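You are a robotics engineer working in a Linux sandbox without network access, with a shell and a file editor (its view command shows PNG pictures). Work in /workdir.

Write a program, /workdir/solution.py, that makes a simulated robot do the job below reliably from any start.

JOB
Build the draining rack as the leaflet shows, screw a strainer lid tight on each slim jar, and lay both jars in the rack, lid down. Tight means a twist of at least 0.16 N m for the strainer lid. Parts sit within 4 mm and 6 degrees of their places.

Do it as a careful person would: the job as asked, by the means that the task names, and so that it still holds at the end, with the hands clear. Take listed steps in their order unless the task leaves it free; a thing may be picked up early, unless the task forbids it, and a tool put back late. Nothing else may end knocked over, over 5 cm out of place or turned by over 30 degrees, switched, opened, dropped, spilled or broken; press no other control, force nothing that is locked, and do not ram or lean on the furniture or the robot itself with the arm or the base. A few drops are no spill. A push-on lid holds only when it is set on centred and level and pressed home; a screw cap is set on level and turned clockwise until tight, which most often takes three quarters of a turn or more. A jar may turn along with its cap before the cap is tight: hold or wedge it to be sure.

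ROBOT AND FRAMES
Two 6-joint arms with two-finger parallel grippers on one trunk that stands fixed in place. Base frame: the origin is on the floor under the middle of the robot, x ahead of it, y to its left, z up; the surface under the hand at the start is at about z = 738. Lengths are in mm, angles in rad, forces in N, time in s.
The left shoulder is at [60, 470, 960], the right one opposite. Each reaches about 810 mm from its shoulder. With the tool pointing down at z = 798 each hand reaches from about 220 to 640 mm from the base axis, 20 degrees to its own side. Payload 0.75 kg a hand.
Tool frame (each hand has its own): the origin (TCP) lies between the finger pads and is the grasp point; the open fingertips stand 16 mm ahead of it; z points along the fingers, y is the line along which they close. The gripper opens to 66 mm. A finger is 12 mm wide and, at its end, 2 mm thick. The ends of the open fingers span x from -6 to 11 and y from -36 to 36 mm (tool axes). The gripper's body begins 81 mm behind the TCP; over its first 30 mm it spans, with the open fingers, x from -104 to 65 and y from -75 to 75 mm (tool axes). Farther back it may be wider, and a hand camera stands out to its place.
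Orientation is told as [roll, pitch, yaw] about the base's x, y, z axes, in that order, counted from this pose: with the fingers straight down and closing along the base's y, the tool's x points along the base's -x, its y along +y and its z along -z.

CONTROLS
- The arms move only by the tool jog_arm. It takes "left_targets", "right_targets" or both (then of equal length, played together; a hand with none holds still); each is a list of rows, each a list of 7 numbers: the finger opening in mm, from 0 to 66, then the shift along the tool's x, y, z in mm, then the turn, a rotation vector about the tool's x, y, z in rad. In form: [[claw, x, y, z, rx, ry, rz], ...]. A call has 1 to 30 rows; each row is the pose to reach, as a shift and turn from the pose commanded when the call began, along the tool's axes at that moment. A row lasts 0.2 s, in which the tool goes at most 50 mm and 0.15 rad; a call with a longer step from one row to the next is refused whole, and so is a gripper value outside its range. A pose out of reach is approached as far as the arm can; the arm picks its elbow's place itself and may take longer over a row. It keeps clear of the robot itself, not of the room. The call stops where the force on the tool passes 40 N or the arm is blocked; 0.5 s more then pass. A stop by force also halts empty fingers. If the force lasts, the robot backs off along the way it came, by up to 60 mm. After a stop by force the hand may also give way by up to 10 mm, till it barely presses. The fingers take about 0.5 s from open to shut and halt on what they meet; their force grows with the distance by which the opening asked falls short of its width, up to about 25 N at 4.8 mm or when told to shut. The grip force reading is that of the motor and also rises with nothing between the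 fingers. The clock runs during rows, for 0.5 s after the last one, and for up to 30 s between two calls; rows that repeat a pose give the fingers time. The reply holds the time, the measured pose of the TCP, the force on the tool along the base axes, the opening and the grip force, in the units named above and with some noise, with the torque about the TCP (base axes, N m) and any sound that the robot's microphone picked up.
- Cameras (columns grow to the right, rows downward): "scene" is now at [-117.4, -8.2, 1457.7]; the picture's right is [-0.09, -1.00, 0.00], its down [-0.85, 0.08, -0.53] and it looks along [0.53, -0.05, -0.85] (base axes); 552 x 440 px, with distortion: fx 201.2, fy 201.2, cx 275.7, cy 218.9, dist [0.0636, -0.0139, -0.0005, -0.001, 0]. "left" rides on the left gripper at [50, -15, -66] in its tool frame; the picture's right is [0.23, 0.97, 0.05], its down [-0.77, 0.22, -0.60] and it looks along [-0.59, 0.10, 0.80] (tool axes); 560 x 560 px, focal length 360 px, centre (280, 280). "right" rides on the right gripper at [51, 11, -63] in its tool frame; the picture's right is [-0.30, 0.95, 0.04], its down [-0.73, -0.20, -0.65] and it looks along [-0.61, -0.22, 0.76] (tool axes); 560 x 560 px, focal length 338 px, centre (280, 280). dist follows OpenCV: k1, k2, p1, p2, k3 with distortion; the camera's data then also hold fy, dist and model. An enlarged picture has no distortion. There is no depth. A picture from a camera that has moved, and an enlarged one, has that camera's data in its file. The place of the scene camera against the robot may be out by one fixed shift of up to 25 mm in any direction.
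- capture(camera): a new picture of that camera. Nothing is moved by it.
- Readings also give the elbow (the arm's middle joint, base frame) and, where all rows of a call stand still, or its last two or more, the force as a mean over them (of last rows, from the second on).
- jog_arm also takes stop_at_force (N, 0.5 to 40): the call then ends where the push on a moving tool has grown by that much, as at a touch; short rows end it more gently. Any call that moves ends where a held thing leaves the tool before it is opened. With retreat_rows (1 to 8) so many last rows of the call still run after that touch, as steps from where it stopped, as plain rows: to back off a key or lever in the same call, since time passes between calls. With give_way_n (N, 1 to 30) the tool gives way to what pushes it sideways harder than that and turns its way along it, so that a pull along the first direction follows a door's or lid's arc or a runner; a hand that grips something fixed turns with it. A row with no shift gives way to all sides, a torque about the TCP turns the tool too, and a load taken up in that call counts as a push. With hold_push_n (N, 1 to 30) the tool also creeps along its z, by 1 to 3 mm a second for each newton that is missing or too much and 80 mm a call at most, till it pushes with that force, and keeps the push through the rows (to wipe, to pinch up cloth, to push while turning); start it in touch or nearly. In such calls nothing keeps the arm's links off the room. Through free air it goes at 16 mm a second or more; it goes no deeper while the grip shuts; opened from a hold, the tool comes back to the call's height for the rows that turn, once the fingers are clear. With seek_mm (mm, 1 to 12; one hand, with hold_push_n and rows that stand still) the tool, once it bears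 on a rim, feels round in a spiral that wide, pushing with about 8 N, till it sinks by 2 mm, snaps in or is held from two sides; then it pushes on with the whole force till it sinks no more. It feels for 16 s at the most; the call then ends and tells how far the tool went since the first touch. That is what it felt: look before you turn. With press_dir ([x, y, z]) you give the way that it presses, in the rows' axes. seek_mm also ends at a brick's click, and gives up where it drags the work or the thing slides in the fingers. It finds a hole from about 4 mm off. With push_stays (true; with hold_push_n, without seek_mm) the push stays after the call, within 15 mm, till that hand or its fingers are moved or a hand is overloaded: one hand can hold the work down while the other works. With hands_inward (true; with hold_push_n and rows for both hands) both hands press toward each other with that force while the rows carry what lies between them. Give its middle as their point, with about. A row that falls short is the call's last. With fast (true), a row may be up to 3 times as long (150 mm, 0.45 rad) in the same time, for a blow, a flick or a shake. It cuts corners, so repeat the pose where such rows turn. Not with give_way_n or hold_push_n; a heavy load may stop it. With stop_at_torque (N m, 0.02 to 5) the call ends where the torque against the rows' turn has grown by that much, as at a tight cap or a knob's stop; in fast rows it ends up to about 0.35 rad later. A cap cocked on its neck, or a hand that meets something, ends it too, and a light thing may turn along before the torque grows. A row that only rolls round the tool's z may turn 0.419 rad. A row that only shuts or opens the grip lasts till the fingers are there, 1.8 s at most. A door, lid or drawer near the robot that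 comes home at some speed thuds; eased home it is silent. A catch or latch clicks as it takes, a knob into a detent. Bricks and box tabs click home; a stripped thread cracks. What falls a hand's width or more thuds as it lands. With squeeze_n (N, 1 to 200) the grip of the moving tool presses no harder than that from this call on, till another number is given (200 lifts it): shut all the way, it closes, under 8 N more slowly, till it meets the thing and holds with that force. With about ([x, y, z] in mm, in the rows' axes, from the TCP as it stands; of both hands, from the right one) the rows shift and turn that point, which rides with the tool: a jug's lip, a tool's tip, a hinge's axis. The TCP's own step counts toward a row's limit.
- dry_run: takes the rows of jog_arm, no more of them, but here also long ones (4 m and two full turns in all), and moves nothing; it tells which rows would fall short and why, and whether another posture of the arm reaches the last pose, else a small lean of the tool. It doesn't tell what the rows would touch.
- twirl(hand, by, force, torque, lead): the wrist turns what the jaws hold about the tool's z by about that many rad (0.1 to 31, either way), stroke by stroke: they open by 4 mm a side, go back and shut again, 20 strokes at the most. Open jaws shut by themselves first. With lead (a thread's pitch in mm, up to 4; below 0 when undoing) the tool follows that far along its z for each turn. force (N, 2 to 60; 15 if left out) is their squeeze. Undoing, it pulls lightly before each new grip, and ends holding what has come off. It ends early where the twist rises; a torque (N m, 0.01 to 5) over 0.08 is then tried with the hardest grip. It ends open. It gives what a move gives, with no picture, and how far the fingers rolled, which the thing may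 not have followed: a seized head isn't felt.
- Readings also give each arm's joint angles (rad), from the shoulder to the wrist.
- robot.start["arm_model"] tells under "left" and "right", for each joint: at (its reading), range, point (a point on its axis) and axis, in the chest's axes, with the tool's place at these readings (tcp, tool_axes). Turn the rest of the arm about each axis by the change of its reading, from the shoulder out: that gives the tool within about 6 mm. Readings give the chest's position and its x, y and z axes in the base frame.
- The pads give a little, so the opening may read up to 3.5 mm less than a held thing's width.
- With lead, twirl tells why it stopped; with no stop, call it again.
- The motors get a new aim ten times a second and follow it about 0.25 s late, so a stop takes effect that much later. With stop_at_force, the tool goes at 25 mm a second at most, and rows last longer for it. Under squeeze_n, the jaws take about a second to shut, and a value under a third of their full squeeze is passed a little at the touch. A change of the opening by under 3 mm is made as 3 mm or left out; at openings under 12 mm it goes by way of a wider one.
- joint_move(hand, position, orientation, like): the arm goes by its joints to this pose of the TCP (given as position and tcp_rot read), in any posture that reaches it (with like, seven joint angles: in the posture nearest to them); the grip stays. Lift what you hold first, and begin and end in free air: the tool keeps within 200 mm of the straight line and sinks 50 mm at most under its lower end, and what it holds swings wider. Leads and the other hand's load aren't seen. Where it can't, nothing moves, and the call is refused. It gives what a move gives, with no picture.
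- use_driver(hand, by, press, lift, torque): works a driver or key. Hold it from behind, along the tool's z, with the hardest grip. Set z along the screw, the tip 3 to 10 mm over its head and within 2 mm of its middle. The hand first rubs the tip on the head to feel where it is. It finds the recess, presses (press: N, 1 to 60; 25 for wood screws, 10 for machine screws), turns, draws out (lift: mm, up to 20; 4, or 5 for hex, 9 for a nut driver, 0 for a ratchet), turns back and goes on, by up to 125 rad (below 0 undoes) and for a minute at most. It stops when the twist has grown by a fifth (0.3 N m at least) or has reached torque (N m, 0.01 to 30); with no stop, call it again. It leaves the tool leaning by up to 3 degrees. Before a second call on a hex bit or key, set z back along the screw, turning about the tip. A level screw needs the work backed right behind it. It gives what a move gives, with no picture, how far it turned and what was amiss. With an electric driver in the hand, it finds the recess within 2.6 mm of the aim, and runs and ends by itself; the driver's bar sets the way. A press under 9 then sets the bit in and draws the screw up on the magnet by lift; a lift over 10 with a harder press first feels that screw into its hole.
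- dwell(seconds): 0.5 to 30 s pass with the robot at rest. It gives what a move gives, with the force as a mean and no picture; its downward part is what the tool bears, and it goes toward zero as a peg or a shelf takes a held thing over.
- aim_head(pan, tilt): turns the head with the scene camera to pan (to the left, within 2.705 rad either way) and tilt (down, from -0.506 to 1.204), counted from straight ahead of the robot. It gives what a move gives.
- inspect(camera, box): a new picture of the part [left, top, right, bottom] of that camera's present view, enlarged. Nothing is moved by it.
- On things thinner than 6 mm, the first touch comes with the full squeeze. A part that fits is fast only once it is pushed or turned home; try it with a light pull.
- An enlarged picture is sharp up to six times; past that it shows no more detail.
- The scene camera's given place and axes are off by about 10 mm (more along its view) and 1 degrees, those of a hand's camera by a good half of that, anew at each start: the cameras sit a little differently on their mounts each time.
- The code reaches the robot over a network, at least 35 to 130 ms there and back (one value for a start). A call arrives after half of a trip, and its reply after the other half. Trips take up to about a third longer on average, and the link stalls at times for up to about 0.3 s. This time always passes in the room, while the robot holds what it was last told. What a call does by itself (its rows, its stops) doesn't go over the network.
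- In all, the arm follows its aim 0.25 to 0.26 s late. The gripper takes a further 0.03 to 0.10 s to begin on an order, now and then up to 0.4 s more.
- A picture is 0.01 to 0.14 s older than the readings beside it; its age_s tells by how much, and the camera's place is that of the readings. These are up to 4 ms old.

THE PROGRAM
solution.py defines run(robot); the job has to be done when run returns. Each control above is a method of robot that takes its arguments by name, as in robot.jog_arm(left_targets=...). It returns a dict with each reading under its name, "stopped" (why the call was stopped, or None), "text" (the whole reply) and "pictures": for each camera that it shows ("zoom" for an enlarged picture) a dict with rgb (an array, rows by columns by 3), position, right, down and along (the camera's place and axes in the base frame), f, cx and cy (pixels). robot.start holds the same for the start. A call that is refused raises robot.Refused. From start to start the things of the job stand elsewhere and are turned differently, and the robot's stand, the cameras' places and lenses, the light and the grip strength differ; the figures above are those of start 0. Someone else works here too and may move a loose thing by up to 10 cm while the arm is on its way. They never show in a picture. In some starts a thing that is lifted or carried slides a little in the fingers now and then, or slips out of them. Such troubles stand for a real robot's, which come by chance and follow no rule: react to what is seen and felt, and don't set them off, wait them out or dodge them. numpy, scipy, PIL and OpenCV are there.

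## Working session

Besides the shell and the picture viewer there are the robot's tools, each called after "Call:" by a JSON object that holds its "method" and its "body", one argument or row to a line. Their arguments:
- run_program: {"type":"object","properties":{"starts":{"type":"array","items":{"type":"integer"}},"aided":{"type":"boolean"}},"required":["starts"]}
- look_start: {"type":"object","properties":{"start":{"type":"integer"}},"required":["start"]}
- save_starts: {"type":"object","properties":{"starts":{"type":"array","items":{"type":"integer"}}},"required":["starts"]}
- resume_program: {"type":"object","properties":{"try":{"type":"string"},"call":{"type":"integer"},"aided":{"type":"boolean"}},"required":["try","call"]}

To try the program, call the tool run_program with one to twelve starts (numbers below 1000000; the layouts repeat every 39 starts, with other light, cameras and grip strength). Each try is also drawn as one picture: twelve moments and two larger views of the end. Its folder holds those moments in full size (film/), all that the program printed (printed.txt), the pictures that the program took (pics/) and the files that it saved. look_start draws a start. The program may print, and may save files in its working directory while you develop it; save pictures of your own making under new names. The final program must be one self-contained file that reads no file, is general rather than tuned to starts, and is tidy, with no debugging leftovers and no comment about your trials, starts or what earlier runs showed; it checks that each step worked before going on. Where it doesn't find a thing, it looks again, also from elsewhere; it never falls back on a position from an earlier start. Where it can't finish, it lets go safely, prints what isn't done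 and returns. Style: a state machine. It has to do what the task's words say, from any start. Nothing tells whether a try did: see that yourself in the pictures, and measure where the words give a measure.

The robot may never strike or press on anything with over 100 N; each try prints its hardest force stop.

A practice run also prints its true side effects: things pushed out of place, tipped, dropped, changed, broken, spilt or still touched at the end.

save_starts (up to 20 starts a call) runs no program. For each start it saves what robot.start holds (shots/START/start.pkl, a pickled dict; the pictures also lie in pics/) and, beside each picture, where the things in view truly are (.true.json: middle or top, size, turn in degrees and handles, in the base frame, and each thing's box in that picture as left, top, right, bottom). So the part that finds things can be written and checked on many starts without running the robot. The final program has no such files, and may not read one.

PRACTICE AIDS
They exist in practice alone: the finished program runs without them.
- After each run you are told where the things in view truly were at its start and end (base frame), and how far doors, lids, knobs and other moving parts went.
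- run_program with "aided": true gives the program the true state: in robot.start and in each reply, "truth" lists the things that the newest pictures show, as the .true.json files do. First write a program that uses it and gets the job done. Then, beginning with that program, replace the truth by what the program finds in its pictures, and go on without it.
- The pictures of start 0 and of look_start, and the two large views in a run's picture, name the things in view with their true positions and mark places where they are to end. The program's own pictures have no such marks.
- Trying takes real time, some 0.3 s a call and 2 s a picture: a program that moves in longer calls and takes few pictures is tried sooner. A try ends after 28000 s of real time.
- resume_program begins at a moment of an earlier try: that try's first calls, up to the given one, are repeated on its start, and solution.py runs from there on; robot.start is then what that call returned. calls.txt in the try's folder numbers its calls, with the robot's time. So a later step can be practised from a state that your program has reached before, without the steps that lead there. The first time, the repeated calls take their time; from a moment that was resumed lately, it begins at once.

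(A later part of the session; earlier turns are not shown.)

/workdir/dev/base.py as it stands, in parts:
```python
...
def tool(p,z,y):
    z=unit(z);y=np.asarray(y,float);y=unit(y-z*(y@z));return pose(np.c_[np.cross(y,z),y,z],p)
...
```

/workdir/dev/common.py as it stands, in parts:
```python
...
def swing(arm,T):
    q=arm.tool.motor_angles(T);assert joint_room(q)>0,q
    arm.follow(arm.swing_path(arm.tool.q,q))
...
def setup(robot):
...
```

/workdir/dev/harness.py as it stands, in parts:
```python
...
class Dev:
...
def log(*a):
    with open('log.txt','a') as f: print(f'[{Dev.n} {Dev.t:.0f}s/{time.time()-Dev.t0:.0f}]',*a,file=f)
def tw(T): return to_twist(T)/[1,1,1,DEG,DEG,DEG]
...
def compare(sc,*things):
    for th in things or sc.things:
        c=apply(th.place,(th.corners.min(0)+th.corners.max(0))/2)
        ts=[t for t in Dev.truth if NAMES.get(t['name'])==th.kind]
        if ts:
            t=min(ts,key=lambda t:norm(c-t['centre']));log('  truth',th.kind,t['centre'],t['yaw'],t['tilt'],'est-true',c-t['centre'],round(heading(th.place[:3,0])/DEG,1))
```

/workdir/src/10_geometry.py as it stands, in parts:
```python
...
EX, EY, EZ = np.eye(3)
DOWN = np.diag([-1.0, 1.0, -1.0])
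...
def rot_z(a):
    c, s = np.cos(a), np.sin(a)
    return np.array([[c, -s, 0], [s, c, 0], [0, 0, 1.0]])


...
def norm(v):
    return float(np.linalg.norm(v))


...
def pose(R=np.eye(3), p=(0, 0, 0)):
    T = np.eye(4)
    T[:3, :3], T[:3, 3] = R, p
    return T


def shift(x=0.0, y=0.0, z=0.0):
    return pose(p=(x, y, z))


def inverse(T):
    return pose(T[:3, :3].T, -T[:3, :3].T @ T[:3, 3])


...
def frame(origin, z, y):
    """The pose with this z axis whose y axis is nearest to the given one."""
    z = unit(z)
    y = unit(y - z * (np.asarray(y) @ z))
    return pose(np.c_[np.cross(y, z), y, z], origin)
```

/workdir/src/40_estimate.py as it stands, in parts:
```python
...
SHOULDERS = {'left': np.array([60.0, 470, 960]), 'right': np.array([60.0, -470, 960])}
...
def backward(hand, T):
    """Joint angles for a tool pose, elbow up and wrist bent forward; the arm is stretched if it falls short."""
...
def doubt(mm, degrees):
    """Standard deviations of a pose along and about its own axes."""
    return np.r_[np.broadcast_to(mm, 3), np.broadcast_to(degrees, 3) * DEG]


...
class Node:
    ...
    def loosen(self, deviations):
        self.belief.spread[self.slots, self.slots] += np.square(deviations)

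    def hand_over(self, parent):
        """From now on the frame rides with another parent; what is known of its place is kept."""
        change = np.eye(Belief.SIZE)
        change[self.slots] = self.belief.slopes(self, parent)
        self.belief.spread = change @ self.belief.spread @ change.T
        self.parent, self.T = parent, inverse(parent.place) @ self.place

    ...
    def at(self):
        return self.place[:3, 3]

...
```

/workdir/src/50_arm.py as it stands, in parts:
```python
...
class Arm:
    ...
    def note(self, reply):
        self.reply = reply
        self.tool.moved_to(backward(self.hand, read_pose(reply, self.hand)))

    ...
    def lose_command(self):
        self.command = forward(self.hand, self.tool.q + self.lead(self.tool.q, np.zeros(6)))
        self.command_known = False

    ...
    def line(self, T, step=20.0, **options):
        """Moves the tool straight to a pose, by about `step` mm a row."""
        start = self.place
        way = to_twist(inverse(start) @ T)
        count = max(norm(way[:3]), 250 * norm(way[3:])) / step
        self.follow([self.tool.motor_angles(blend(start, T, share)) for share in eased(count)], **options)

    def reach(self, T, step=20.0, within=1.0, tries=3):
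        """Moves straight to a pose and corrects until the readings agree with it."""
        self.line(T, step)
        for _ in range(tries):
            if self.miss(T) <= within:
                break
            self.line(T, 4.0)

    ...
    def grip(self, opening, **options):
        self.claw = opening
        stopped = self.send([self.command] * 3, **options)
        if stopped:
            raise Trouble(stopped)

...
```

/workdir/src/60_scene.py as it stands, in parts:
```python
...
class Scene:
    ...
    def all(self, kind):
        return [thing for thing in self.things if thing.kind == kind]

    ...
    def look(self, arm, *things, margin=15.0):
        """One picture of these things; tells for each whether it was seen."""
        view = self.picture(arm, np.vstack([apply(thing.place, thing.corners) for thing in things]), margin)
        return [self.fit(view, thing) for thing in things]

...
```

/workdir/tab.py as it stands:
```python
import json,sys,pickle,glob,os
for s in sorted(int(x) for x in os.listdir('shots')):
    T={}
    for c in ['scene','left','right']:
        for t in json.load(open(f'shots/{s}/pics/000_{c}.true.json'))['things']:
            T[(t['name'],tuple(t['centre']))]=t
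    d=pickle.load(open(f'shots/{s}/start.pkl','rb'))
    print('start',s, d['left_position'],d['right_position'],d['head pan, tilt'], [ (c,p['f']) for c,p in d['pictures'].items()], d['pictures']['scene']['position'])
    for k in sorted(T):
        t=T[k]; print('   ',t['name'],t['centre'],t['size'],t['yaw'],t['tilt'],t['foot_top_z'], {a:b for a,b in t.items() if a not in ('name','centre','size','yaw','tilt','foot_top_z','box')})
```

```bash
cd /workdir && cat src/50_arm.py src/60_scene.py dev/harness.py dev/common.py dev/e6.py
```

```text
# ---------------------------------------------------------------- moving an arm

class Trouble(Exception):
    """A step did not work out; the state machine looks again and decides how to go on."""


def read_pose(reply, hand):
    return pose(Rotation.from_euler('xyz', reply[hand + '_tcp_rot']).as_matrix() @ DOWN, reply[hand + '_position'])


def eased(count):
    """Shares of a way for rows that start and end gently, at most 1 / count apart."""
    count = max(int(np.ceil(count)), 1)
    speeds = np.ones(count) if count < 3 else np.r_[0.3, 0.7, np.ones(count - 2), 0.65, 0.3, 0.1]
    return np.cumsum(speeds) / speeds.sum()


class Arm:
    """Moves the true tool frame, leading the soft joints by what gravity and friction take."""
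    SOFTNESS = np.array([1.5, 2.85, 2.9, 12.0, 12.0, 60.0]) * 1e-3
    FRICTION = np.array([2.5, 2.0, 2.0, 3.0, 4.0, 4.5]) * 1e-3
    LOAD_FRICTION = np.array([0, 1.9, 1.9, 0, 4.0, 0]) * 1e-3

    def __init__(self, robot, belief, hand):
        self.robot, self.hand, self.reply = robot, hand, robot.start
        self.command = read_pose(robot.start, hand)
        self.command_known = False
        self.tool = Tool(belief, hand, backward(hand, self.command))
        self.mount = inverse(self.command) @ View(robot.start['pictures'][hand]).told
        self.camera = Node(belief, self.tool, self.mount, doubt((4, 4, 8), 0.5))
        self.claw = self.width
        self.load = None
        self.sticking = np.ones((2, 6))

    @property
    def width(self):
        return self.reply[self.hand + '_gripper_width']

    @property
    def place(self):
        return self.tool.place

    def note(self, reply):
        self.reply = reply
        self.tool.moved_to(backward(self.hand, read_pose(reply, self.hand)))

    def lead(self, q, directions):
        """How far the command must lie ahead of these angles for the joints to move in these directions."""
        torques = holding_torques(self.hand, q)
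        friction = (self.FRICTION + self.LOAD_FRICTION * np.abs(torques)) * np.where(directions > 0, *self.sticking)
        return self.SOFTNESS * torques + directions * friction

    def lose_command(self):
        self.command = forward(self.hand, self.tool.q + self.lead(self.tool.q, np.zeros(6)))
        self.command_known = False

    def anchor(self):
        """In free air: makes the commanded pose known again by giving it outright."""
        if self.command_known:
            return
        q = self.tool.q + self.lead(self.tool.q, np.zeros(6))
        T = forward(self.hand, q)
        angles = Rotation.from_matrix(T[:3, :3] @ DOWN).as_euler('xyz')
        try:
            self.note(self.robot.joint_move(hand=self.hand, position=T[:3, 3].tolist(), orientation=angles.tolist(),
                                            like=np.insert(q, 2, 0).tolist()))
        except self.robot.Refused:
            return
        self.command, self.command_known = T, True

    def send(self, commands, **options):
        """Plays commanded poses as rows; gives the reason if the robot stopped early."""
        steps, last = [], self.command
        for T in commands:
            way = to_twist(inverse(last) @ T)
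            count = int(max(norm(way[:3]) / 48, norm(way[3:]) / 0.145)) + 1
            steps += [blend(last, T, (k + 1) / count) for k in range(count)]
            last = T
        for first in range(0, len(steps), 30):
            part = steps[first:first + 30]
            rows = [[float(self.claw), *to_twist(inverse(self.command) @ T).tolist()] for T in part]
            self.note(self.robot.jog_arm(**{self.hand + '_targets': rows}, **options))
            self.command = part[-1]
            if self.reply['stopped']:
                self.lose_command()
                return self.reply['stopped']
        return None

    def follow(self, path, free=True, push=np.zeros(3)):
        """Takes the motors along a list of angles, pressing with the force `push` (N) on what is in the way."""
        q = self.tool.q
        rest = self.lead(q, np.zeros(6))
        ahead = backward(self.hand, self.command) - q - rest
        directions = np.clip(ahead / np.abs(self.lead(q, np.where(ahead > 0, 1, -1)) - rest), -1, 1)
        commands, turned_at = [], q
        for goal in path:
            moving = np.abs(goal - turned_at) > 6e-4
            directions = np.where(moving, np.sign(goal - turned_at), directions)
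            turned_at = np.where(moving, goal, turned_at)
            tool, _, points, axes = chain(self.hand, goal)
            press = self.SOFTNESS * (np.cross(axes, tool[:3, 3] - points) @ push) * 1e-3
            commands.append(forward(self.hand, goal + self.lead(goal, directions) + press))
        stopped = self.send(commands + commands[-1:] * 2)
        if stopped:
            raise Trouble(stopped)
        if free and self.command_known:
            self.learn_friction(path[-1], directions, np.abs(self.tool.q - q) > 3e-3)

    def learn_friction(self, goal, directions, moved):
        assumed = np.abs(self.lead(goal, directions) - self.lead(goal, np.zeros(6)))
        for j in np.flatnonzero(moved & (np.abs(directions) == 1)):
            short = (goal[j] - self.tool.q[j]) * directions[j] / assumed[j]
            side = int(directions[j] < 0)
            self.sticking[side, j] = np.clip(self.sticking[side, j] * (1 + 0.3 * np.clip(short, -0.5, 0.5)), 0.3, 2.5)

    def room(self, T):
        return joint_room(self.tool.motor_angles(T))

    def line(self, T, step=20.0, **options):
        """Moves the tool straight to a pose, by about `step` mm a row."""
        start = self.place
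        way = to_twist(inverse(start) @ T)
        count = max(norm(way[:3]), 250 * norm(way[3:])) / step
        self.follow([self.tool.motor_angles(blend(start, T, share)) for share in eased(count)], **options)

    def reach(self, T, step=20.0, within=1.0, tries=3):
        """Moves straight to a pose and corrects until the readings agree with it."""
        self.line(T, step)
        for _ in range(tries):
            if self.miss(T) <= within:
                break
            self.line(T, 4.0)

    def miss(self, T):
        way = to_twist(inverse(self.place) @ T)
        return max(norm(way[:3]), 100 * norm(way[3:]))

    def swing_path(self, start, goal, step=35.0):
        """Angles for rows that go from one posture to another by the joints."""
        poses = [forward(self.hand, start + (goal - start) * share) for share in np.linspace(0, 1, 7)]
        ways = [to_twist(inverse(A) @ B) for A, B in zip(poses, poses[1:])]
        count = 6 * max(max(norm(way[:3]), 270 * norm(way[3:])) for way in ways) / step
        return [start + (goal - start) * share for share in eased(max(count, np.abs(goal - start).max() / 0.15))]

    def grip(self, opening, **options):
        self.claw = opening
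        stopped = self.send([self.command] * 3, **options)
        if stopped:
            raise Trouble(stopped)

    def solids(self, T=None, width=None):
        """The hand's pieces with their places."""
        T = self.place if T is None else T
        width = self.width if width is None else width
        return [(HAND, T)] + [(FINGERS[side], T @ shift(y=side * width / 2)) for side in (-1, 1)]


# ---------------------------------------------------------------- looking at the work

HEAD_TILT = 0.9


class Scene:
    """The arms, the cameras and the things, with the means to look at them."""

    def __init__(self, robot):
        self.robot, self.belief = robot, Belief()
        self.left, self.right = self.arms = [Arm(robot, self.belief, hand) for hand in ('left', 'right')]
        self.table = Node(self.belief, None, shift(z=740), doubt((0, 0, 10), 0))
        self.head = self.lens = None
        self.things = []

    def aim_head(self):
        self.robot.aim_head(pan=0.0, tilt=HEAD_TILT)
        self.robot.dwell(seconds=1.0)
        self.lens = self.robot.capture(camera='scene')['pictures']['scene']
        self.head = Node(self.belief, None, View(self.lens).told, doubt((12, 12, 18), 1.0))

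    def add(self, kind, T, deviations):
        self.things.append(Thing(self.belief, kind, self.table, T, deviations))
        return self.things[-1]

    def all(self, kind):
        return [thing for thing in self.things if thing.kind == kind]

    def picture(self, arm, points, margin=15.0):
        """An enlarged picture round these points, by an arm's camera or (arm None) by the head's."""
        name, camera = (arm.hand, arm.camera) if arm else ('scene', self.head)
        lens = self.robot.start['pictures'][name] if arm else self.lens
        size = np.array(lens['rgb'].shape[1::-1], float)
        seen = apply(inverse(camera.place), points)
        depth = np.maximum(seen[:, 2:], 20.0)
        flat = np.vstack([seen[:, :2] / depth + s * margin / depth for s in (-1, 1)])
        if lens.get('dist') is not None:
            r2 = (flat ** 2).sum(axis=1, keepdims=True)
            flat = flat * (1 + lens['dist'][0] * r2 + lens['dist'][1] * r2 ** 2)
        pixels = np.clip(flat * lens['f'] + [lens['cx'], lens['cy']], 0, size)
        half = size / 2 * np.clip((np.ptp(pixels, axis=0) / size).max(), 1 / 3 if arm else 1 / 6, 1)
        middle = np.clip((pixels.min(axis=0) + pixels.max(axis=0)) / 2, half, size - half)
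        reply = self.robot.inspect(camera=name, box=np.round(np.r_[middle - half, middle + half]).astype(int).tolist())
        view = View(reply['pictures']['zoom'])
        view.arm, view.camera = arm, camera
        if arm:
            arm.tool.moved_to(backward(arm.hand, view.told @ inverse(arm.mount)))
        return view

    def screens(self, view, but=None):
        """All that may hide something in a picture, placed in the camera's frame."""
        solids = [(thing.shape, thing.place) for thing in self.things if thing is not but] + [(PLATFORM, np.eye(4))]
        for arm in self.arms:
            solids += arm.solids()[1:] if arm is view.arm else arm.solids() + [(FOREARM, arm.tool.links()[1])]
        back = inverse(view.camera.place)
        return [(shape, back @ T) for shape, T in solids]

    def fit(self, view, thing, least=0.5):
        """Seeks a thing near its expected place in a picture and, if it is there, takes the measurement in."""
        guess, spread = self.belief.relative(thing, view.camera)
        match = Match(view, thing.shape, guess, spread, self.screens(view, thing))
        good = match.quality >= least and match.surprise < 6
        if good:
            self.belief.absorb(thing, view.camera, guess, match.information, match.pull)
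        return good

    def look(self, arm, *things, margin=15.0):
        """One picture of these things; tells for each whether it was seen."""
        view = self.picture(arm, np.vstack([apply(thing.place, thing.corners) for thing in things]), margin)
        return [self.fit(view, thing) for thing in things]

    def find_fingers(self, arm):
        """Measures how the camera sits on the hand by the outline of the fingers."""
        shape = [Solid(solid.corners + [0, side * arm.width / 2, 0], solid.look, solid.tone)
                 for side in (-1, 1) for solid in FINGERS[side]]
        view = self.picture(arm, apply(arm.place, np.vstack([solid.corners for solid in shape])), 200)
        guess, spread = self.belief.relative(arm.tool, arm.camera)
        match = Match(view, shape, guess, spread)
        if match.quality > 0.7:
            self.belief.absorb(arm.tool, arm.camera, guess, 4 * match.information, 4 * match.pull)
        return match.quality > 0.7



# ======== dev harness
import pickle, time, os, traceback
np.set_printoptions(precision=2,suppress=True,linewidth=200)
class Dev:
    n=0; truth=[]; view=None; im=None; t0=time.time(); t=0; quiet=False
class Spy:
    def __init__(s,robot): s._r=robot; s.start=robot.start; s.Refused=robot.Refused; Dev.truth=robot.start.get('truth') or []; os.makedirs('ov',exist_ok=True)
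    def __getattr__(s,name):
        f=getattr(s._r,name)
        def g(**kw):
            r=f(**kw); Dev.n+=1; Dev.t=r.get('t',Dev.t)
            if r.get('truth') and kw.get('camera')=='scene': Dev.truth=r['truth']
            if r.get('stopped'): log('STOPPED',r['stopped'])
            for l in r['text'].split('\n'):
                if not l.startswith(('t:','left_','right_','chest','head','taken','stopped')) and 'joints allow' not in l and 'times; it has' not in l: log('TEXT',l)
            return r
        return g
def log(*a):
    with open('log.txt','a') as f: print(f'[{Dev.n} {Dev.t:.0f}s/{time.time()-Dev.t0:.0f}]',*a,file=f)
def tw(T): return to_twist(T)/[1,1,1,DEG,DEG,DEG]
_Match=Match
class Match(_Match):
    def __init__(s,view,shape,guess,spread,others=()):
        s.surprise=0
        _Match.__init__(s,view,shape,guess,spread,others)
        if Dev.quiet: return
        if Dev.view is not view: Dev.view=view; Dev.im=np.ascontiguousarray((255*(view.rgb[:,:,::-1]/255)**0.7).astype(np.uint8))
        o=s.outline; sup=s.support if s.quality else np.zeros(len(o))
        for u,w in zip(view.pixels(apply(s.T,o.points)),sup): cv2.circle(Dev.im,tuple(int(round(x*16)) for x in u),12,(0,255,255) if w>.4 else (0,0,255),-1,cv2.LINE_AA,4)
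        arm=getattr(view,'arm',None)
        cv2.imwrite(f'ov/{Dev.n:04d}.jpg',Dev.im[::-1,::-1] if arm else Dev.im)
        kind=[k for k in SHAPES if SHAPES[k][0] is shape[0]]
        log('  match',arm.hand if arm else 'scene',*kind,f'n={len(o)} q={s.quality:.2f} s={s.surprise:.1f}',tw(inverse(guess)@s.T))
NAMES={'rack base':'base','rack side':'side','rack rail':'rail','slim jar':'jar','strainer lid':'lid','jar board':'jar board','rail board':'rail board'}
def true_pose(t):
    k=NAMES[t['name']];R=rot_z(t['yaw']*DEG);foot=t['centre'][:2]+t['foot_top_z'][:1]
    if k=='base': return pose(R,foot)@shift(y=7)
    if k=='rail': return pose(R@rot_z(np.pi/2),t['centre'])
    return pose(R if k not in('jar','lid') else np.eye(3),foot)
def from_truth(sc):
    tz=[t for t in Dev.truth if t['name']=='rack base'][0]['foot_top_z'][0]
    for t in Dev.truth:
        if t['name'] in NAMES:
            k=NAMES[t['name']]
            sc.add(k,shift(z=-tz)@true_pose(t),{'rail':doubt((8,8,3),(0,2,2)),'jar':doubt((8,8,.5),(.1,.1,0)),'lid':doubt((8,8,.5),(.2,.2,0))}.get(k,doubt((8,8,.5),(.1,.1,2))))
def compare(sc,*things):
    for th in things or sc.things:
        c=apply(th.place,(th.corners.min(0)+th.corners.max(0))/2)
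        ts=[t for t in Dev.truth if NAMES.get(t['name'])==th.kind]
        if ts:
            t=min(ts,key=lambda t:norm(c-t['centre']));log('  truth',th.kind,t['centre'],t['yaw'],t['tilt'],'est-true',c-t['centre'],round(heading(th.place[:3,0])/DEG,1))
def viewpose(arm,target,az,el,dist,up=0.25):
    d=np.array([np.cos(az)*np.cos(el),np.sin(az)*np.cos(el),-np.sin(el)])
    R=rot_z(az)@rot_y(el-np.pi/2+up)@DOWN
    return pose(R,np.array(target)-d*dist-R@arm.mount[:3,3])
def swing(arm,T):
    q=arm.tool.motor_angles(T);assert joint_room(q)>0,q
    arm.follow(arm.swing_path(arm.tool.q,q))
def park(arm): swing(arm,pose(rot_z(SIDE_SIGN[arm.hand]*0.5)@DOWN,[290,-SIDE_SIGN[arm.hand]*470,1010]))
def setup(robot):
    robot=Spy(robot);sc=Scene(robot)
    for arm in sc.arms: arm.anchor();park(arm)
    sc.aim_head();from_truth(sc);base=sc.all('base')[0]
    sc.look(None,base,margin=40);sc.look(None,*sc.all('lid'),*sc.all('jar'),*sc.all('side'));sc.look(None,*sc.all('rail'))
    for arm in sc.arms:
        az=heading(base.at-SHOULDERS[arm.hand])
        for k,(da,el,d) in enumerate([(0,55,330),(0.7,55,330),(-0.6,45,330)]):
            T=viewpose(arm,base.at,az+da*SIDE_SIGN[arm.hand],el*DEG,d)
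            if arm.room(T)<0.05: log('skip');continue
            swing(arm,T)
            if k==0: sc.find_fingers(arm)
            sc.look(arm,base,margin=45)
        th=sc.all('rail') if arm is sc.left else sc.all('lid')+sc.all('jar')+sc.all('side')
        swing(arm,viewpose(arm,np.mean([t.at for t in th],0),0,60*DEG,350));sc.look(arm,*th,margin=25)
        log(arm.hand,arm.tool.errors/DEG,arm.sticking);park(arm)
    compare(sc);log('table',sc.table.at)
    return sc
def run(robot):
    sc=setup(robot);R=sc.right;base=sc.all('base')[0]
    T=pose(rot_z(0.5)@DOWN,[350,-100,860]);swing(R,T)
    rng=np.random.default_rng(0)
    for k in range(12):
        T=shift(*rng.normal(size=3)*(15 if k%2==0 else 1.5))@T
        for i in range(3):
            R.line(T,10);log(k,i,R.place[:3,3]-T[:3,3],(R.tool.q-R.tool.motor_angles(T))*1000)
    log(R.sticking)
    # grip the nearest rim and turn
    best=None
    for a in range(4):
        P=base.place@pose(rot_z(a*np.pi/2))@shift(y=[82.5,108.5,84.5,108.5][a])
        for x in (-50,50):
            for f in (0,np.pi):
                G=P@pose(rot_z(f)@DOWN,[x,0,25]);r=R.room(G)
                if abs(R.tool.motor_angles(G)[5])<1.7 and a%2==0 and(best is None or r>best[0]): best=(r,G)
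    log(best);G=best[1];rel=inverse(base.place)@G
    R.claw=24;swing(R,shift(z=50)@G);sc.look(R,base);G=base.place@rel
    R.reach(shift(z=20)@G);R.reach(G,8);sc.look(R,base);R.grip(0);log('width',R.width)
    base.hand_over(R.tool);base.loosen(doubt(3,2));sc.look(R,base)
    def chk():
        base.loosen(doubt((8,8,3),(2,2,6)));sc.look(None,base);sc.look(R,base);compare(sc,base);log('rel',tw(rel@base.T),R.reply['right_force'],R.reply['right_torque'],tw(base.place))
    for k in range(3):
        G=shift(x=(340-base.at[0])/(3-k))@G;R.line(G,12,free=False);chk()
    for k in range(2):
        c=shift(*base.at);G=c@pose(rot_z(0.45))@inverse(c)@G;R.line(G,12,free=False);chk()
    R.grip(24);base.hand_over(sc.table);R.line(shift(z=80)@G);chk()
```

```bash
cd /workdir && ls runs runs/008_start0 runs/008_start0/film runs/008_start0/ov && cat build.sh mont.py show.py && python tab.py | head -80
```

```text
runs:
002_start1
003_start0
004_start0
005_start0
006_start2
006_start4
006_start7
007_start0
007_start1
007_start3
007_start6
007_start9
008_start0

runs/008_start0:
calls.txt
film
film.png
log.txt
ov
pics
printed.txt
solution.py

runs/008_start0/film:
00_0s.png
01_11s.png
02_18s.png
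03_32s.png
04_48s.png
05_62s.png
06_74s.png
07_86s.png
08_98s.png
09_111s.png
10_125s.png
11_138s.png

runs/008_start0/ov:
0008.jpg
0009.jpg
0010.jpg
0012.jpg
0013.jpg
0015.jpg
0017.jpg
0019.jpg
0022.jpg
0023.jpg
0025.jpg
0027.jpg
0029.jpg
0069.jpg
0076.jpg
0078.jpg
0080.jpg
0081.jpg
0083.jpg
0084.jpg
0086.jpg
0087.jpg
0089.jpg
0090.jpg
0092.jpg
0093.jpg
0096.jpg
0097.jpg
#!/bin/bash
cd /workdir; cat src/*.py "$@" > solution.py; python3 -m py_compile solution.py
import sys,cv2,numpy as np
def mont(ims,cols,scale=1.0,labels=None):
    ims=[cv2.resize(i,None,fx=scale,fy=scale,interpolation=cv2.INTER_CUBIC if scale>1 else cv2.INTER_AREA) for i in ims]
    h=max(i.shape[0] for i in ims); w=max(i.shape[1] for i in ims)
    rows=(len(ims)+cols-1)//cols
    M=np.zeros((rows*h,cols*w,3),np.uint8)
    for k,i in enumerate(ims):
        M[k//cols*h:k//cols*h+i.shape[0],k%cols*w:k%cols*w+i.shape[1]]=i
        if labels: cv2.putText(M,labels[k],(k%cols*w+3,k//cols*h+14),0,0.45,(0,255,255),1)
    return M
if __name__=='__main__':
    out=sys.argv[1]; cols=int(sys.argv[2]); sc=float(sys.argv[3])
    cv2.imwrite(out,mont([cv2.imread(f) for f in sys.argv[4:]],cols,sc,[f.split('/')[-1][:-4] for f in sys.argv[4:]]))
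import sys,pickle,cv2,numpy as np,re
from mont import mont
L=pickle.load(open(sys.argv[1]+'/log.pkl','rb'))
pat=sys.argv[2]; cols=int(sys.argv[3]); sc=float(sys.argv[4]); out=sys.argv[5] if len(sys.argv)>5 else 'pics/a.png'
ims=[];lab=[]
for i,(t,r) in enumerate(L):
    if re.fullmatch(pat,t):
        for c,p in r.get('pictures',{}).items():
            im=p['rgb'][:,:,::-1]
            if im.shape[0]==560 or im.shape[1]==560: im=im[::-1,::-1]
            ims.append(np.ascontiguousarray(im));lab.append(f'{i} {t}')
cv2.imwrite(out,mont(ims,cols,sc,lab))
start 0 [349.4, 44.3, 1035.0] [341.2, -240.2, 1064.4] [-0.091, 1.014] [('scene', 201.2), ('right', 338.0), ('left', 360.0)] [-117.4   -8.2 1457.7]
    jar board [555.0, -320.0, 749.0] [265.0, 170.0, 22.0] -88.0 0 [738.0, 760.0] {}
    rack base [529.0, -7.0, 748.0] [220.0, 182.0, 20.0] -89.0 0 [738.0, 758.0] {}
    rack rail [496.0, 246.0, 765.0] [22.0, 22.0, 203.0] -2.0 90 [752.0, 777.0] {}
    rack rail [551.0, 244.0, 765.0] [22.0, 22.0, 203.0] -2.0 90 [752.0, 777.0] {}
    rack rail [606.0, 242.0, 765.0] [22.0, 22.0, 203.0] -2.0 90 [752.0, 777.0] {}
    rack side [546.0, -400.0, 797.0] [5.0, 128.0, 103.0] 92.0 0 [746.0, 848.0] {}
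    rack side [560.0, -434.0, 797.0] [5.0, 128.0, 103.0] 92.0 0 [746.0, 848.0] {}
    rail board [551.0, 244.0, 752.0] [235.0, 170.0, 28.0] -92.0 0 [738.0, 766.0] {}
    slim jar [588.0, -316.0, 800.0] [56.0, 56.0, 108.0] -58.0 0 [746.0, 854.0] {}
    slim jar [590.0, -212.0, 800.0] [56.0, 56.0, 108.0] -135.0 0 [746.0, 854.0] {}
    strainer lid [486.0, -209.0, 754.0] [58.0, 58.0, 16.0] -109.0 0 [746.0, 762.0] {}
    strainer lid [500.0, -322.0, 754.0] [58.0, 58.0, 16.0] -127.0 0 [746.0, 762.0] {}
start 1 [287.3, -3.9, 992.1] [400.4, -336.1, 1005.5] [-0.101, 0.689] [('scene', 241.9), ('right', 349.7), ('left', 337.2)] [ -91.4  -11.8 1491.5]
    jar board [498.0, -363.0, 752.0] [265.0, 170.0, 22.0] -95.0 0 [741.0, 763.0] {}
    rack base [510.0, -45.0, 751.0] [220.0, 182.0, 20.0] 173.0 0 [741.0, 761.0] {}
    rack rail [461.0, 211.0, 768.0] [22.0, 22.0, 203.0] -9.0 90 [755.0, 780.0] {}
    rack rail [516.0, 203.0, 768.0] [22.0, 22.0, 203.0] -23.0 90 [755.0, 780.0] {}
    rack rail [570.0, 195.0, 768.0] [22.0, 22.0, 203.0] -9.0 90 [755.0, 780.0] {}
    rack side [489.0, -477.0, 800.0] [5.0, 128.0, 103.0] 85.0 0 [749.0, 852.0] {}
    rack side [492.0, -432.0, 800.0] [5.0, 128.0, 103.0] 85.0 0 [749.0, 852.0] {}
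    rail board [515.0, 203.0, 755.0] [235.0, 170.0, 28.0] -99.0 0 [741.0, 769.0] {}
    slim jar [536.0, -263.0, 803.0] [56.0, 56.0, 108.0] -91.0 0 [749.0, 857.0] {}
    slim jar [543.0, -384.0, 803.0] [56.0, 56.0, 108.0] 131.0 0 [749.0, 857.0] {}
    strainer lid [437.0, -377.0, 757.0] [58.0, 58.0, 16.0] -95.0 0 [749.0, 765.0] {}
    strainer lid [450.0, -276.0, 757.0] [58.0, 58.0, 16.0] 179.0 0 [749.0, 765.0] {}
start 2 [349.8, 39.6, 1014.5] [323.1, -264.3, 1059.4] [0.031, 0.801] [('scene', 281.7), ('right', 351.0), ('left', 331.4)] [ -98.6    3.4 1479. ]
    jar board [521.0, -303.0, 744.0] [265.0, 170.0, 22.0] -91.0 0 [733.0, 755.0] {}
    rack base [437.0, -12.0, 743.0] [220.0, 182.0, 20.0] 85.0 0 [733.0, 753.0] {}
    rack rail [453.0, 250.0, 760.0] [22.0, 22.0, 203.0] -1.0 90 [747.0, 772.0] {}
    rack rail [508.0, 249.0, 760.0] [22.0, 22.0, 203.0] -1.0 90 [747.0, 772.0] {}
    rack rail [563.0, 248.0, 760.0] [22.0, 22.0, 203.0] 179.0 90 [747.0, 772.0] {}
    rack side [523.0, -402.0, 792.0] [5.0, 128.0, 103.0] -86.0 0 [741.0, 843.0] {}
    rack side [526.0, -356.0, 792.0] [5.0, 128.0, 103.0] 95.0 0 [741.0, 843.0] {}
    rail board [507.0, 249.0, 747.0] [235.0, 170.0, 28.0] -91.0 0 [733.0, 761.0] {}
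    slim jar [554.0, -288.0, 795.0] [56.0, 56.0, 108.0] -18.0 0 [741.0, 849.0] {}
    slim jar [572.0, -197.0, 795.0] [56.0, 56.0, 108.0] -105.0 0 [741.0, 849.0] {}
    strainer lid [473.0, -232.0, 749.0] [58.0, 58.0, 16.0] 76.0 0 [741.0, 757.0] {}
    strainer lid [478.0, -314.0, 749.0] [58.0, 58.0, 16.0] -3.0 0 [741.0, 757.0] {}
start 3 [283.5, 51.7, 1072.1] [443.1, -371.6, 1035.2] [-0.113, 0.628] [('scene', 216.6), ('right', 350.0), ('left', 404.4)] [ -87.8  -13.5 1498.8]
    jar board [497.0, -340.0, 752.0] [265.0, 170.0, 22.0] -83.0 0 [741.0, 763.0] {}
    rack base [534.0, -78.0, 751.0] [220.0, 182.0, 20.0] 0.0 0 [741.0, 761.0] {}
    rack rail [484.0, 236.0, 768.0] [22.0, 22.0, 203.0] -4.0 90 [756.0, 781.0] {}
    rack rail [539.0, 232.0, 768.0] [22.0, 22.0, 203.0] -4.0 90 [756.0, 781.0] {}
    rack rail [594.0, 229.0, 768.0] [22.0, 22.0, 203.0] -4.0 90 [756.0, 781.0] {}
    rack side [507.0, -441.0, 801.0] [5.0, 128.0, 103.0] 93.0 0 [749.0, 852.0] {}
    rack side [525.0, -392.0, 801.0] [5.0, 128.0, 103.0] 98.0 0 [749.0, 852.0] {}
    slim jar [525.0, -228.0, 803.0] [56.0, 56.0, 108.0] 97.0 0 [749.0, 857.0] {}
    slim jar [547.0, -304.0, 803.0] [56.0, 56.0, 108.0] -164.0 0 [749.0, 857.0] {}
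    strainer lid [430.0, -250.0, 757.0] [58.0, 58.0, 16.0] 166.0 0 [749.0, 765.0] {}
    strainer lid [456.0, -331.0, 757.0] [58.0, 58.0, 16.0] -92.0 0 [749.0, 765.0] {}
start 4 [287.0, 26.5, 1048.3] [342.2, -293.8, 1033.5] [-0.093, 0.906] [('scene', 279.7), ('right', 342.3), ('left', 353.1)] [-107.5   -9.2 1468. ]
    jar board [506.0, -300.0, 761.0] [265.0, 170.0, 22.0] -97.0 0 [750.0, 772.0] {}
    rack base [450.0, -3.0, 760.0] [220.0, 182.0, 20.0] -77.0 0 [750.0, 770.0] {}
    rack rail [392.0, 263.0, 777.0] [22.0, 22.0, 203.0] 9.0 90 [764.0, 789.0] {}
    rack rail [446.0, 271.0, 777.0] [22.0, 22.0, 203.0] 9.0 90 [764.0, 789.0] {}
    rack rail [500.0, 280.0, 777.0] [22.0, 22.0, 203.0] 9.0 90 [764.0, 789.0] {}
    rack side [485.0, -400.0, 809.0] [5.0, 128.0, 103.0] 82.0 0 [758.0, 861.0] {}
    rack side [503.0, -384.0, 809.0] [5.0, 128.0, 103.0] 83.0 0 [758.0, 861.0] {}
    rail board [445.0, 271.0, 764.0] [235.0, 170.0, 28.0] -81.0 0 [750.0, 778.0] {}
    slim jar [528.0, -321.0, 812.0] [56.0, 56.0, 108.0] -70.0 0 [758.0, 866.0] {}
    slim jar [549.0, -211.0, 812.0] [56.0, 56.0, 108.0] 126.0 0 [758.0, 866.0] {}
    strainer lid [466.0, -289.0, 766.0] [58.0, 58.0, 16.0] -106.0 0 [758.0, 774.0] {}
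    strainer lid [478.0, -197.0, 766.0] [58.0, 58.0, 16.0] 53.0 0 [758.0, 774.0] {}
start 5 [349.8, 38.0, 996.4] [443.6, -302.9, 978.4] [0.091, 0.712] [('scene', 214.6), ('right', 354.6), ('left', 342.5)] [ -92.7   10.5 1488.9]
    jar board [543.0, -303.0, 752.0] [265.0, 170.0, 22.0] -77.0 0 [741.0, 763.0] {}
    rack base [558.0, -7.0, 751.0] [220.0, 182.0, 20.0] -102.0 0 [741.0, 761.0] {}
    rack rail [452.0, 274.0, 768.0] [22.0, 22.0, 203.0] -16.0 90 [756.0, 781.0] {}
    rack rail [505.0, 259.0, 768.0] [22.0, 22.0, 203.0] -3.0 90 [756.0, 781.0] {}
    rack rail [558.0, 244.0, 768.0] [22.0, 22.0, 203.0] -16.0 90 [756.0, 781.0] {}
    rack side [565.0, -386.0, 801.0] [5.0, 128.0, 103.0] 108.0 0 [749.0, 852.0] {}
    rack side [569.0, -415.0, 801.0] [5.0, 128.0, 103.0] 103.0 0 [749.0, 852.0] {}
    rail board [504.0, 259.0, 755.0] [235.0, 170.0, 28.0] -106.0 0 [741.0, 769.0] {}
    slim jar [550.0, -212.0, 803.0] [56.0, 56.0, 108.0] -149.0 0 [749.0, 857.0] {}
    slim jar [596.0, -285.0, 803.0] [56.0, 56.0, 108.0] -124.0 0 [749.0, 857.0] {}
    strainer lid [464.0, -224.0, 757.0] [58.0, 58.0, 16.0] 46.0 0 [749.0, 765.0] {}
    strainer lid [490.0, -302.0, 757.0] [58.0, 58.0, 16.0] 91.0 0 [749.0, 765.0] {}
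start 6 [335.5, 108.2, 1050.0] [362.3, -265.2, 1034.6] [-0.08, 0.983] [('scene', 236.6), ('right', 368.6), ('left', 406.1)] [-114.3   -7.5 1460.6]
    jar board [572.0, -274.0, 753.0] [265.0, 170.0, 22.0] -79.0 0 [742.0, 764.0] {}
    rack base [548.0, -11.0, 752.0] [220.0, 182.0, 20.0] 9.0 0 [742.0, 762.0] {}
```

View /workdir/start0/pics/000_scene.png

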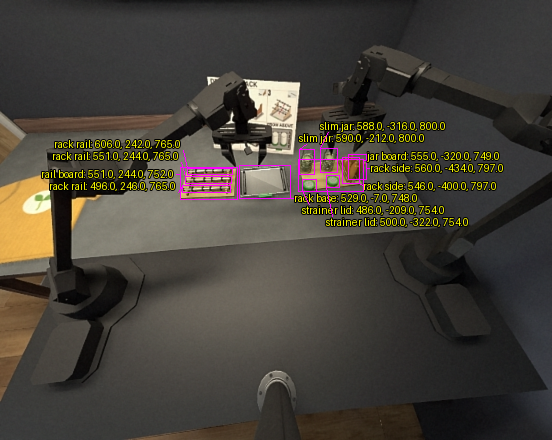

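View /workdir/runs/008_start0/film.png

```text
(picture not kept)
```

```bash
cd /workdir && python mont.py pics/a.png 3 0.9 runs/008_start0/ov/{0008,0009,0010,0029,0076,0087}.jpg; python tab.py | tail -66 | grep -v "lid\|board"
```

```text
    slim jar [592.0, -259.0, 804.0] [56.0, 56.0, 108.0] -173.0 0 [750.0, 858.0] {}
    slim jar [612.0, -182.0, 804.0] [56.0, 56.0, 108.0] -18.0 0 [750.0, 858.0] {}
start 7 [287.5, 1.7, 1043.0] [403.2, -337.8, 1061.3] [-0.232, 0.812] [('scene', 224.4), ('right', 341.1), ('left', 397.1)] [-102.2  -24.7 1477.8]
    rack base [424.0, -46.0, 744.0] [220.0, 182.0, 20.0] 180.0 0 [734.0, 754.0] {}
    rack rail [510.0, 239.0, 761.0] [22.0, 22.0, 203.0] 2.0 90 [749.0, 774.0] {}
    rack rail [565.0, 240.0, 761.0] [22.0, 22.0, 203.0] 2.0 90 [749.0, 774.0] {}
    rack rail [620.0, 242.0, 761.0] [22.0, 22.0, 203.0] 2.0 90 [749.0, 774.0] {}
    rack side [551.0, -434.0, 794.0] [5.0, 128.0, 103.0] 90.0 0 [742.0, 845.0] {}
    rack side [551.0, -389.0, 794.0] [5.0, 128.0, 103.0] 90.0 0 [742.0, 845.0] {}
    slim jar [589.0, -305.0, 796.0] [56.0, 56.0, 108.0] -4.0 0 [742.0, 850.0] {}
    slim jar [604.0, -214.0, 796.0] [56.0, 56.0, 108.0] -103.0 0 [742.0, 850.0] {}
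start 8 [285.4, 42.4, 1070.8] [375.9, -256.2, 1004.7] [-0.031, 0.709] [('scene', 264.6), ('right', 350.4), ('left', 354.8)] [ -92.    -3.6 1489.3]
    rack base [517.0, -23.0, 742.0] [220.0, 182.0, 20.0] -99.0 0 [732.0, 752.0] {}
    rack rail [517.0, 237.0, 759.0] [22.0, 22.0, 203.0] -1.0 90 [747.0, 772.0] {}
    rack rail [572.0, 236.0, 759.0] [22.0, 22.0, 203.0] -1.0 90 [747.0, 772.0] {}
    rack rail [627.0, 236.0, 759.0] [22.0, 22.0, 203.0] -1.0 90 [747.0, 772.0] {}
    rack side [571.0, -421.0, 792.0] [5.0, 128.0, 103.0] 91.0 0 [740.0, 843.0] {}
    rack side [577.0, -389.0, 792.0] [5.0, 128.0, 103.0] 94.0 0 [740.0, 843.0] {}
    slim jar [606.0, -200.0, 794.0] [56.0, 56.0, 108.0] -138.0 0 [740.0, 848.0] {}
    slim jar [629.0, -307.0, 794.0] [56.0, 56.0, 108.0] 150.0 0 [740.0, 848.0] {}
start 9 [285.4, 40.8, 1061.7] [394.3, -239.3, 1034.4] [-0.176, 0.703] [('scene', 224.5), ('right', 368.9), ('left', 322.3)] [ -93.3  -20.2 1489.9]
    rack base [545.0, -9.0, 746.0] [220.0, 182.0, 20.0] -9.0 0 [736.0, 756.0] {}
    rack rail [470.0, 290.0, 763.0] [22.0, 22.0, 203.0] -18.0 90 [750.0, 775.0] {}
    rack rail [522.0, 273.0, 763.0] [22.0, 22.0, 203.0] -18.0 90 [750.0, 775.0] {}
    rack rail [574.0, 256.0, 763.0] [22.0, 22.0, 203.0] -18.0 90 [750.0, 775.0] {}
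    rack side [493.0, -368.0, 795.0] [5.0, 128.0, 103.0] 81.0 0 [744.0, 847.0] {}
    rack side [510.0, -399.0, 795.0] [5.0, 128.0, 103.0] 72.0 0 [744.0, 847.0] {}
    slim jar [530.0, -309.0, 798.0] [56.0, 56.0, 108.0] 133.0 0 [744.0, 852.0] {}
    slim jar [554.0, -223.0, 798.0] [56.0, 56.0, 108.0] 28.0 0 [744.0, 852.0] {}
start 10 [343.6, 75.6, 1040.3] [463.2, -339.5, 981.2] [-0.073, 0.801] [('scene', 246.9), ('right', 375.6), ('left', 371.1)] [ -98.7   -8.  1479. ]
    rack base [538.0, 40.0, 754.0] [220.0, 182.0, 20.0] -85.0 0 [744.0, 764.0] {}
    rack rail [462.0, 296.0, 771.0] [22.0, 22.0, 203.0] -177.0 90 [759.0, 784.0] {}
    rack rail [517.0, 299.0, 771.0] [22.0, 22.0, 203.0] -165.0 90 [759.0, 784.0] {}
    rack rail [572.0, 302.0, 771.0] [22.0, 22.0, 203.0] 3.0 90 [759.0, 784.0] {}
    rack side [525.0, -377.0, 804.0] [5.0, 128.0, 103.0] 91.0 0 [752.0, 855.0] {}
    rack side [547.0, -343.0, 804.0] [5.0, 128.0, 103.0] 89.0 0 [752.0, 855.0] {}
    slim jar [580.0, -297.0, 806.0] [56.0, 56.0, 108.0] 27.0 0 [752.0, 860.0] {}
    slim jar [592.0, -192.0, 806.0] [56.0, 56.0, 108.0] 176.0 0 [752.0, 860.0] {}
start 11 [345.8, 67.0, 1029.3] [381.5, -234.6, 1017.0] [0.087, 0.728] [('scene', 230.5), ('right', 396.5), ('left', 348.0)] [ -93.7    9.8 1487.2]
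    rack base [450.0, 41.0, 755.0] [220.0, 182.0, 20.0] -176.0 0 [745.0, 765.0] {}
    rack rail [478.0, 320.0, 772.0] [22.0, 22.0, 203.0] 2.0 90 [760.0, 785.0] {}
    rack rail [533.0, 322.0, 772.0] [22.0, 22.0, 203.0] 2.0 90 [760.0, 785.0] {}
    rack rail [587.0, 324.0, 772.0] [22.0, 22.0, 203.0] 2.0 90 [760.0, 785.0] {}
    rack side [591.0, -292.0, 805.0] [5.0, 128.0, 103.0] 111.0 0 [753.0, 856.0] {}
    rack side [599.0, -323.0, 805.0] [5.0, 128.0, 103.0] 108.0 0 [753.0, 856.0] {}
    slim jar [573.0, -92.0, 807.0] [56.0, 56.0, 108.0] 177.0 0 [753.0, 861.0] {}
    slim jar [601.0, -210.0, 807.0] [56.0, 56.0, 108.0] 25.0 0 [753.0, 861.0] {}
```

View /workdir/pics/a.png

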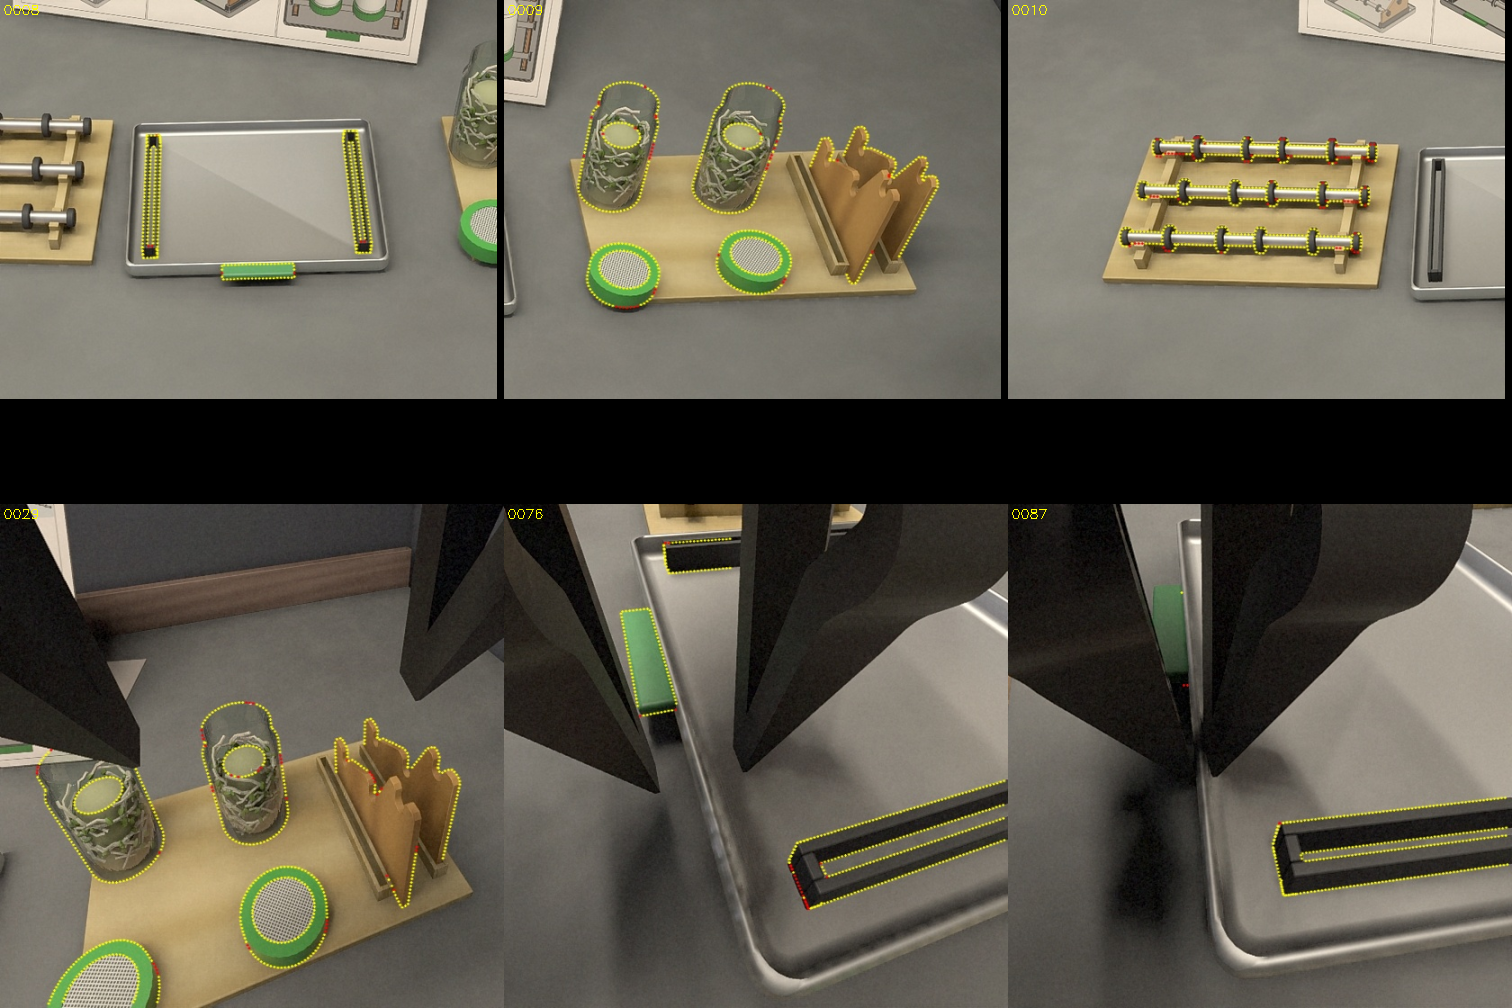

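```bash
cd /workdir && cat > dev/e7.py <<'EOF'
def run(robot):
    sc=setup(robot);R=sc.right;robot=sc.robot
    jar=min(sc.all('jar'),key=lambda t:norm(t.at-SHOULDERS['right']));lid=min(sc.all('lid'),key=lambda t:-t.at[1])
    Rt=rot_z(0.3)@DOWN
    G=lambda h:pose(Rt,lid.at+[0,0,h])
    swing(R,G(130));sc.look(R,lid);R.reach(G(60));sc.look(R,lid);R.reach(G(38));sc.look(R,lid);R.reach(G(18.5),8);sc.look(R,lid)
    R.grip(0);log('width',R.width,R.reply['right_grip_force'])
    lid.hand_over(R.tool);lid.loosen(doubt(2,(2,2,0)))
    R.line(shift(z=150)@R.place);sc.look(R,lid);sc.look(None,lid);log('in hand',tw(lid.T))
    def over(h,yaw=0.3):
        L=frame(jar.at+[0,0,h],EZ,rot_z(yaw)@DOWN@lid.T[:3,1]);return L@inverse(lid.T)
    def st(tag):
        sc.look(None,lid,jar);compare(sc,lid,jar);log(tag,'lid-jar',tw(inverse(jar.place)@lid.place),R.reply['right_force'],R.reply['right_torque'],R.width,R.tool.q[5],(backward('right',R.command)-R.tool.q)*1000)
        log([t for t in Dev.truth if t['name']=='strainer lid' and t['centre'][2]>800])
    R.reach(shift(x=-50)@over(150));sc.look(R,jar)
    R.reach(over(135));sc.look(R,jar,lid);st('above')
    y0=0.3+2.6
    R.line(over(135,y0),40);R.reach(over(115,y0));sc.look(R,jar,lid);st('above2')
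    for h in (112,108,104,100,96,92):
        R.line(over(h,y0),4,free=False);sc.look(R,jar,lid);st(f'h{h}')
    for k in range(1,12):
        R.line(over(92,y0-k*0.5),35,free=False);lid.loosen(doubt(.5,(.5,.5,0)));jar.loosen(doubt(.5,(.5,.5,0)));st(f'turn{k}')
    for k in range(2):
        r=robot.twirl(hand='right',by=9.0,force=20,torque=0.3,lead=3);R.note(r);st('twirl')
    R.lose_command();R.claw=66;R.line(shift(z=60)@R.place)
EOF
./build.sh dev/harness.py dev/common.py dev/e7.py
```

```text
(no output)
```

Call:
{"method": "run_program", "body": {
  "starts": [0],
  "aided": true
}}

```text
start 0: the program ran to its end; ended at 183 s after 110 calls; force stops 0; side effects: none; picture: runs/009_start0/film.png
truly, at the start (base frame, mm): rack base middle [529.0, -7.0, 748.0], turned -89.0 degrees; rack rail middle [496.0, 246.0, 765.0], turned -2.0 degrees; rack rail middle [551.0, 244.0, 765.0], turned -2.0 degrees; rack rail middle [606.0, 242.0, 765.0], turned -2.0 degrees; rack side middle [546.0, -400.0, 797.0], turned 92.0 degrees; slim jar middle [590.0, -212.0, 800.0], turned -135.0 degrees; rack side middle [560.0, -434.0, 797.0], turned 92.0 degrees; slim jar middle [588.0, -316.0, 800.0], turned -58.0 degrees; strainer lid middle [486.0, -209.0, 754.0], turned -109.0 degrees; strainer lid middle [500.0, -322.0, 754.0], turned -127.0 degrees; jar board middle [555.0, -320.0, 749.0], turned -88.0 degrees; rail board middle [551.0, 244.0, 752.0], turned -92.0 degrees
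truly, at the end (base frame, mm): rack base middle [529.0, -7.0, 748.0], turned -89.0 degrees; rack rail middle [496.0, 246.0, 765.0], turned -2.0 degrees; rack rail middle [551.0, 244.0, 765.0], turned -2.0 degrees; rack rail middle [606.0, 242.0, 765.0], turned -2.0 degrees; rack side middle [546.0, -400.0, 797.0], turned 92.0 degrees; slim jar middle [590.0, -212.0, 800.0], turned -135.0 degrees; rack side middle [560.0, -434.0, 797.0], turned 92.0 degrees; slim jar middle [599.0, -287.0, 800.0], turned 95.0 degrees; strainer lid middle [599.0, -287.0, 852.0], turned -16.0 degrees; strainer lid middle [500.0, -321.0, 754.0], turned -127.0 degrees; jar board middle [555.0, -319.0, 749.0], turned -88.0 degrees; rack leaflet middle [851.0, 16.0, 870.0], turned -102.0 degrees; rail board middle [551.0, 244.0, 752.0], turned -92.0 degrees
```

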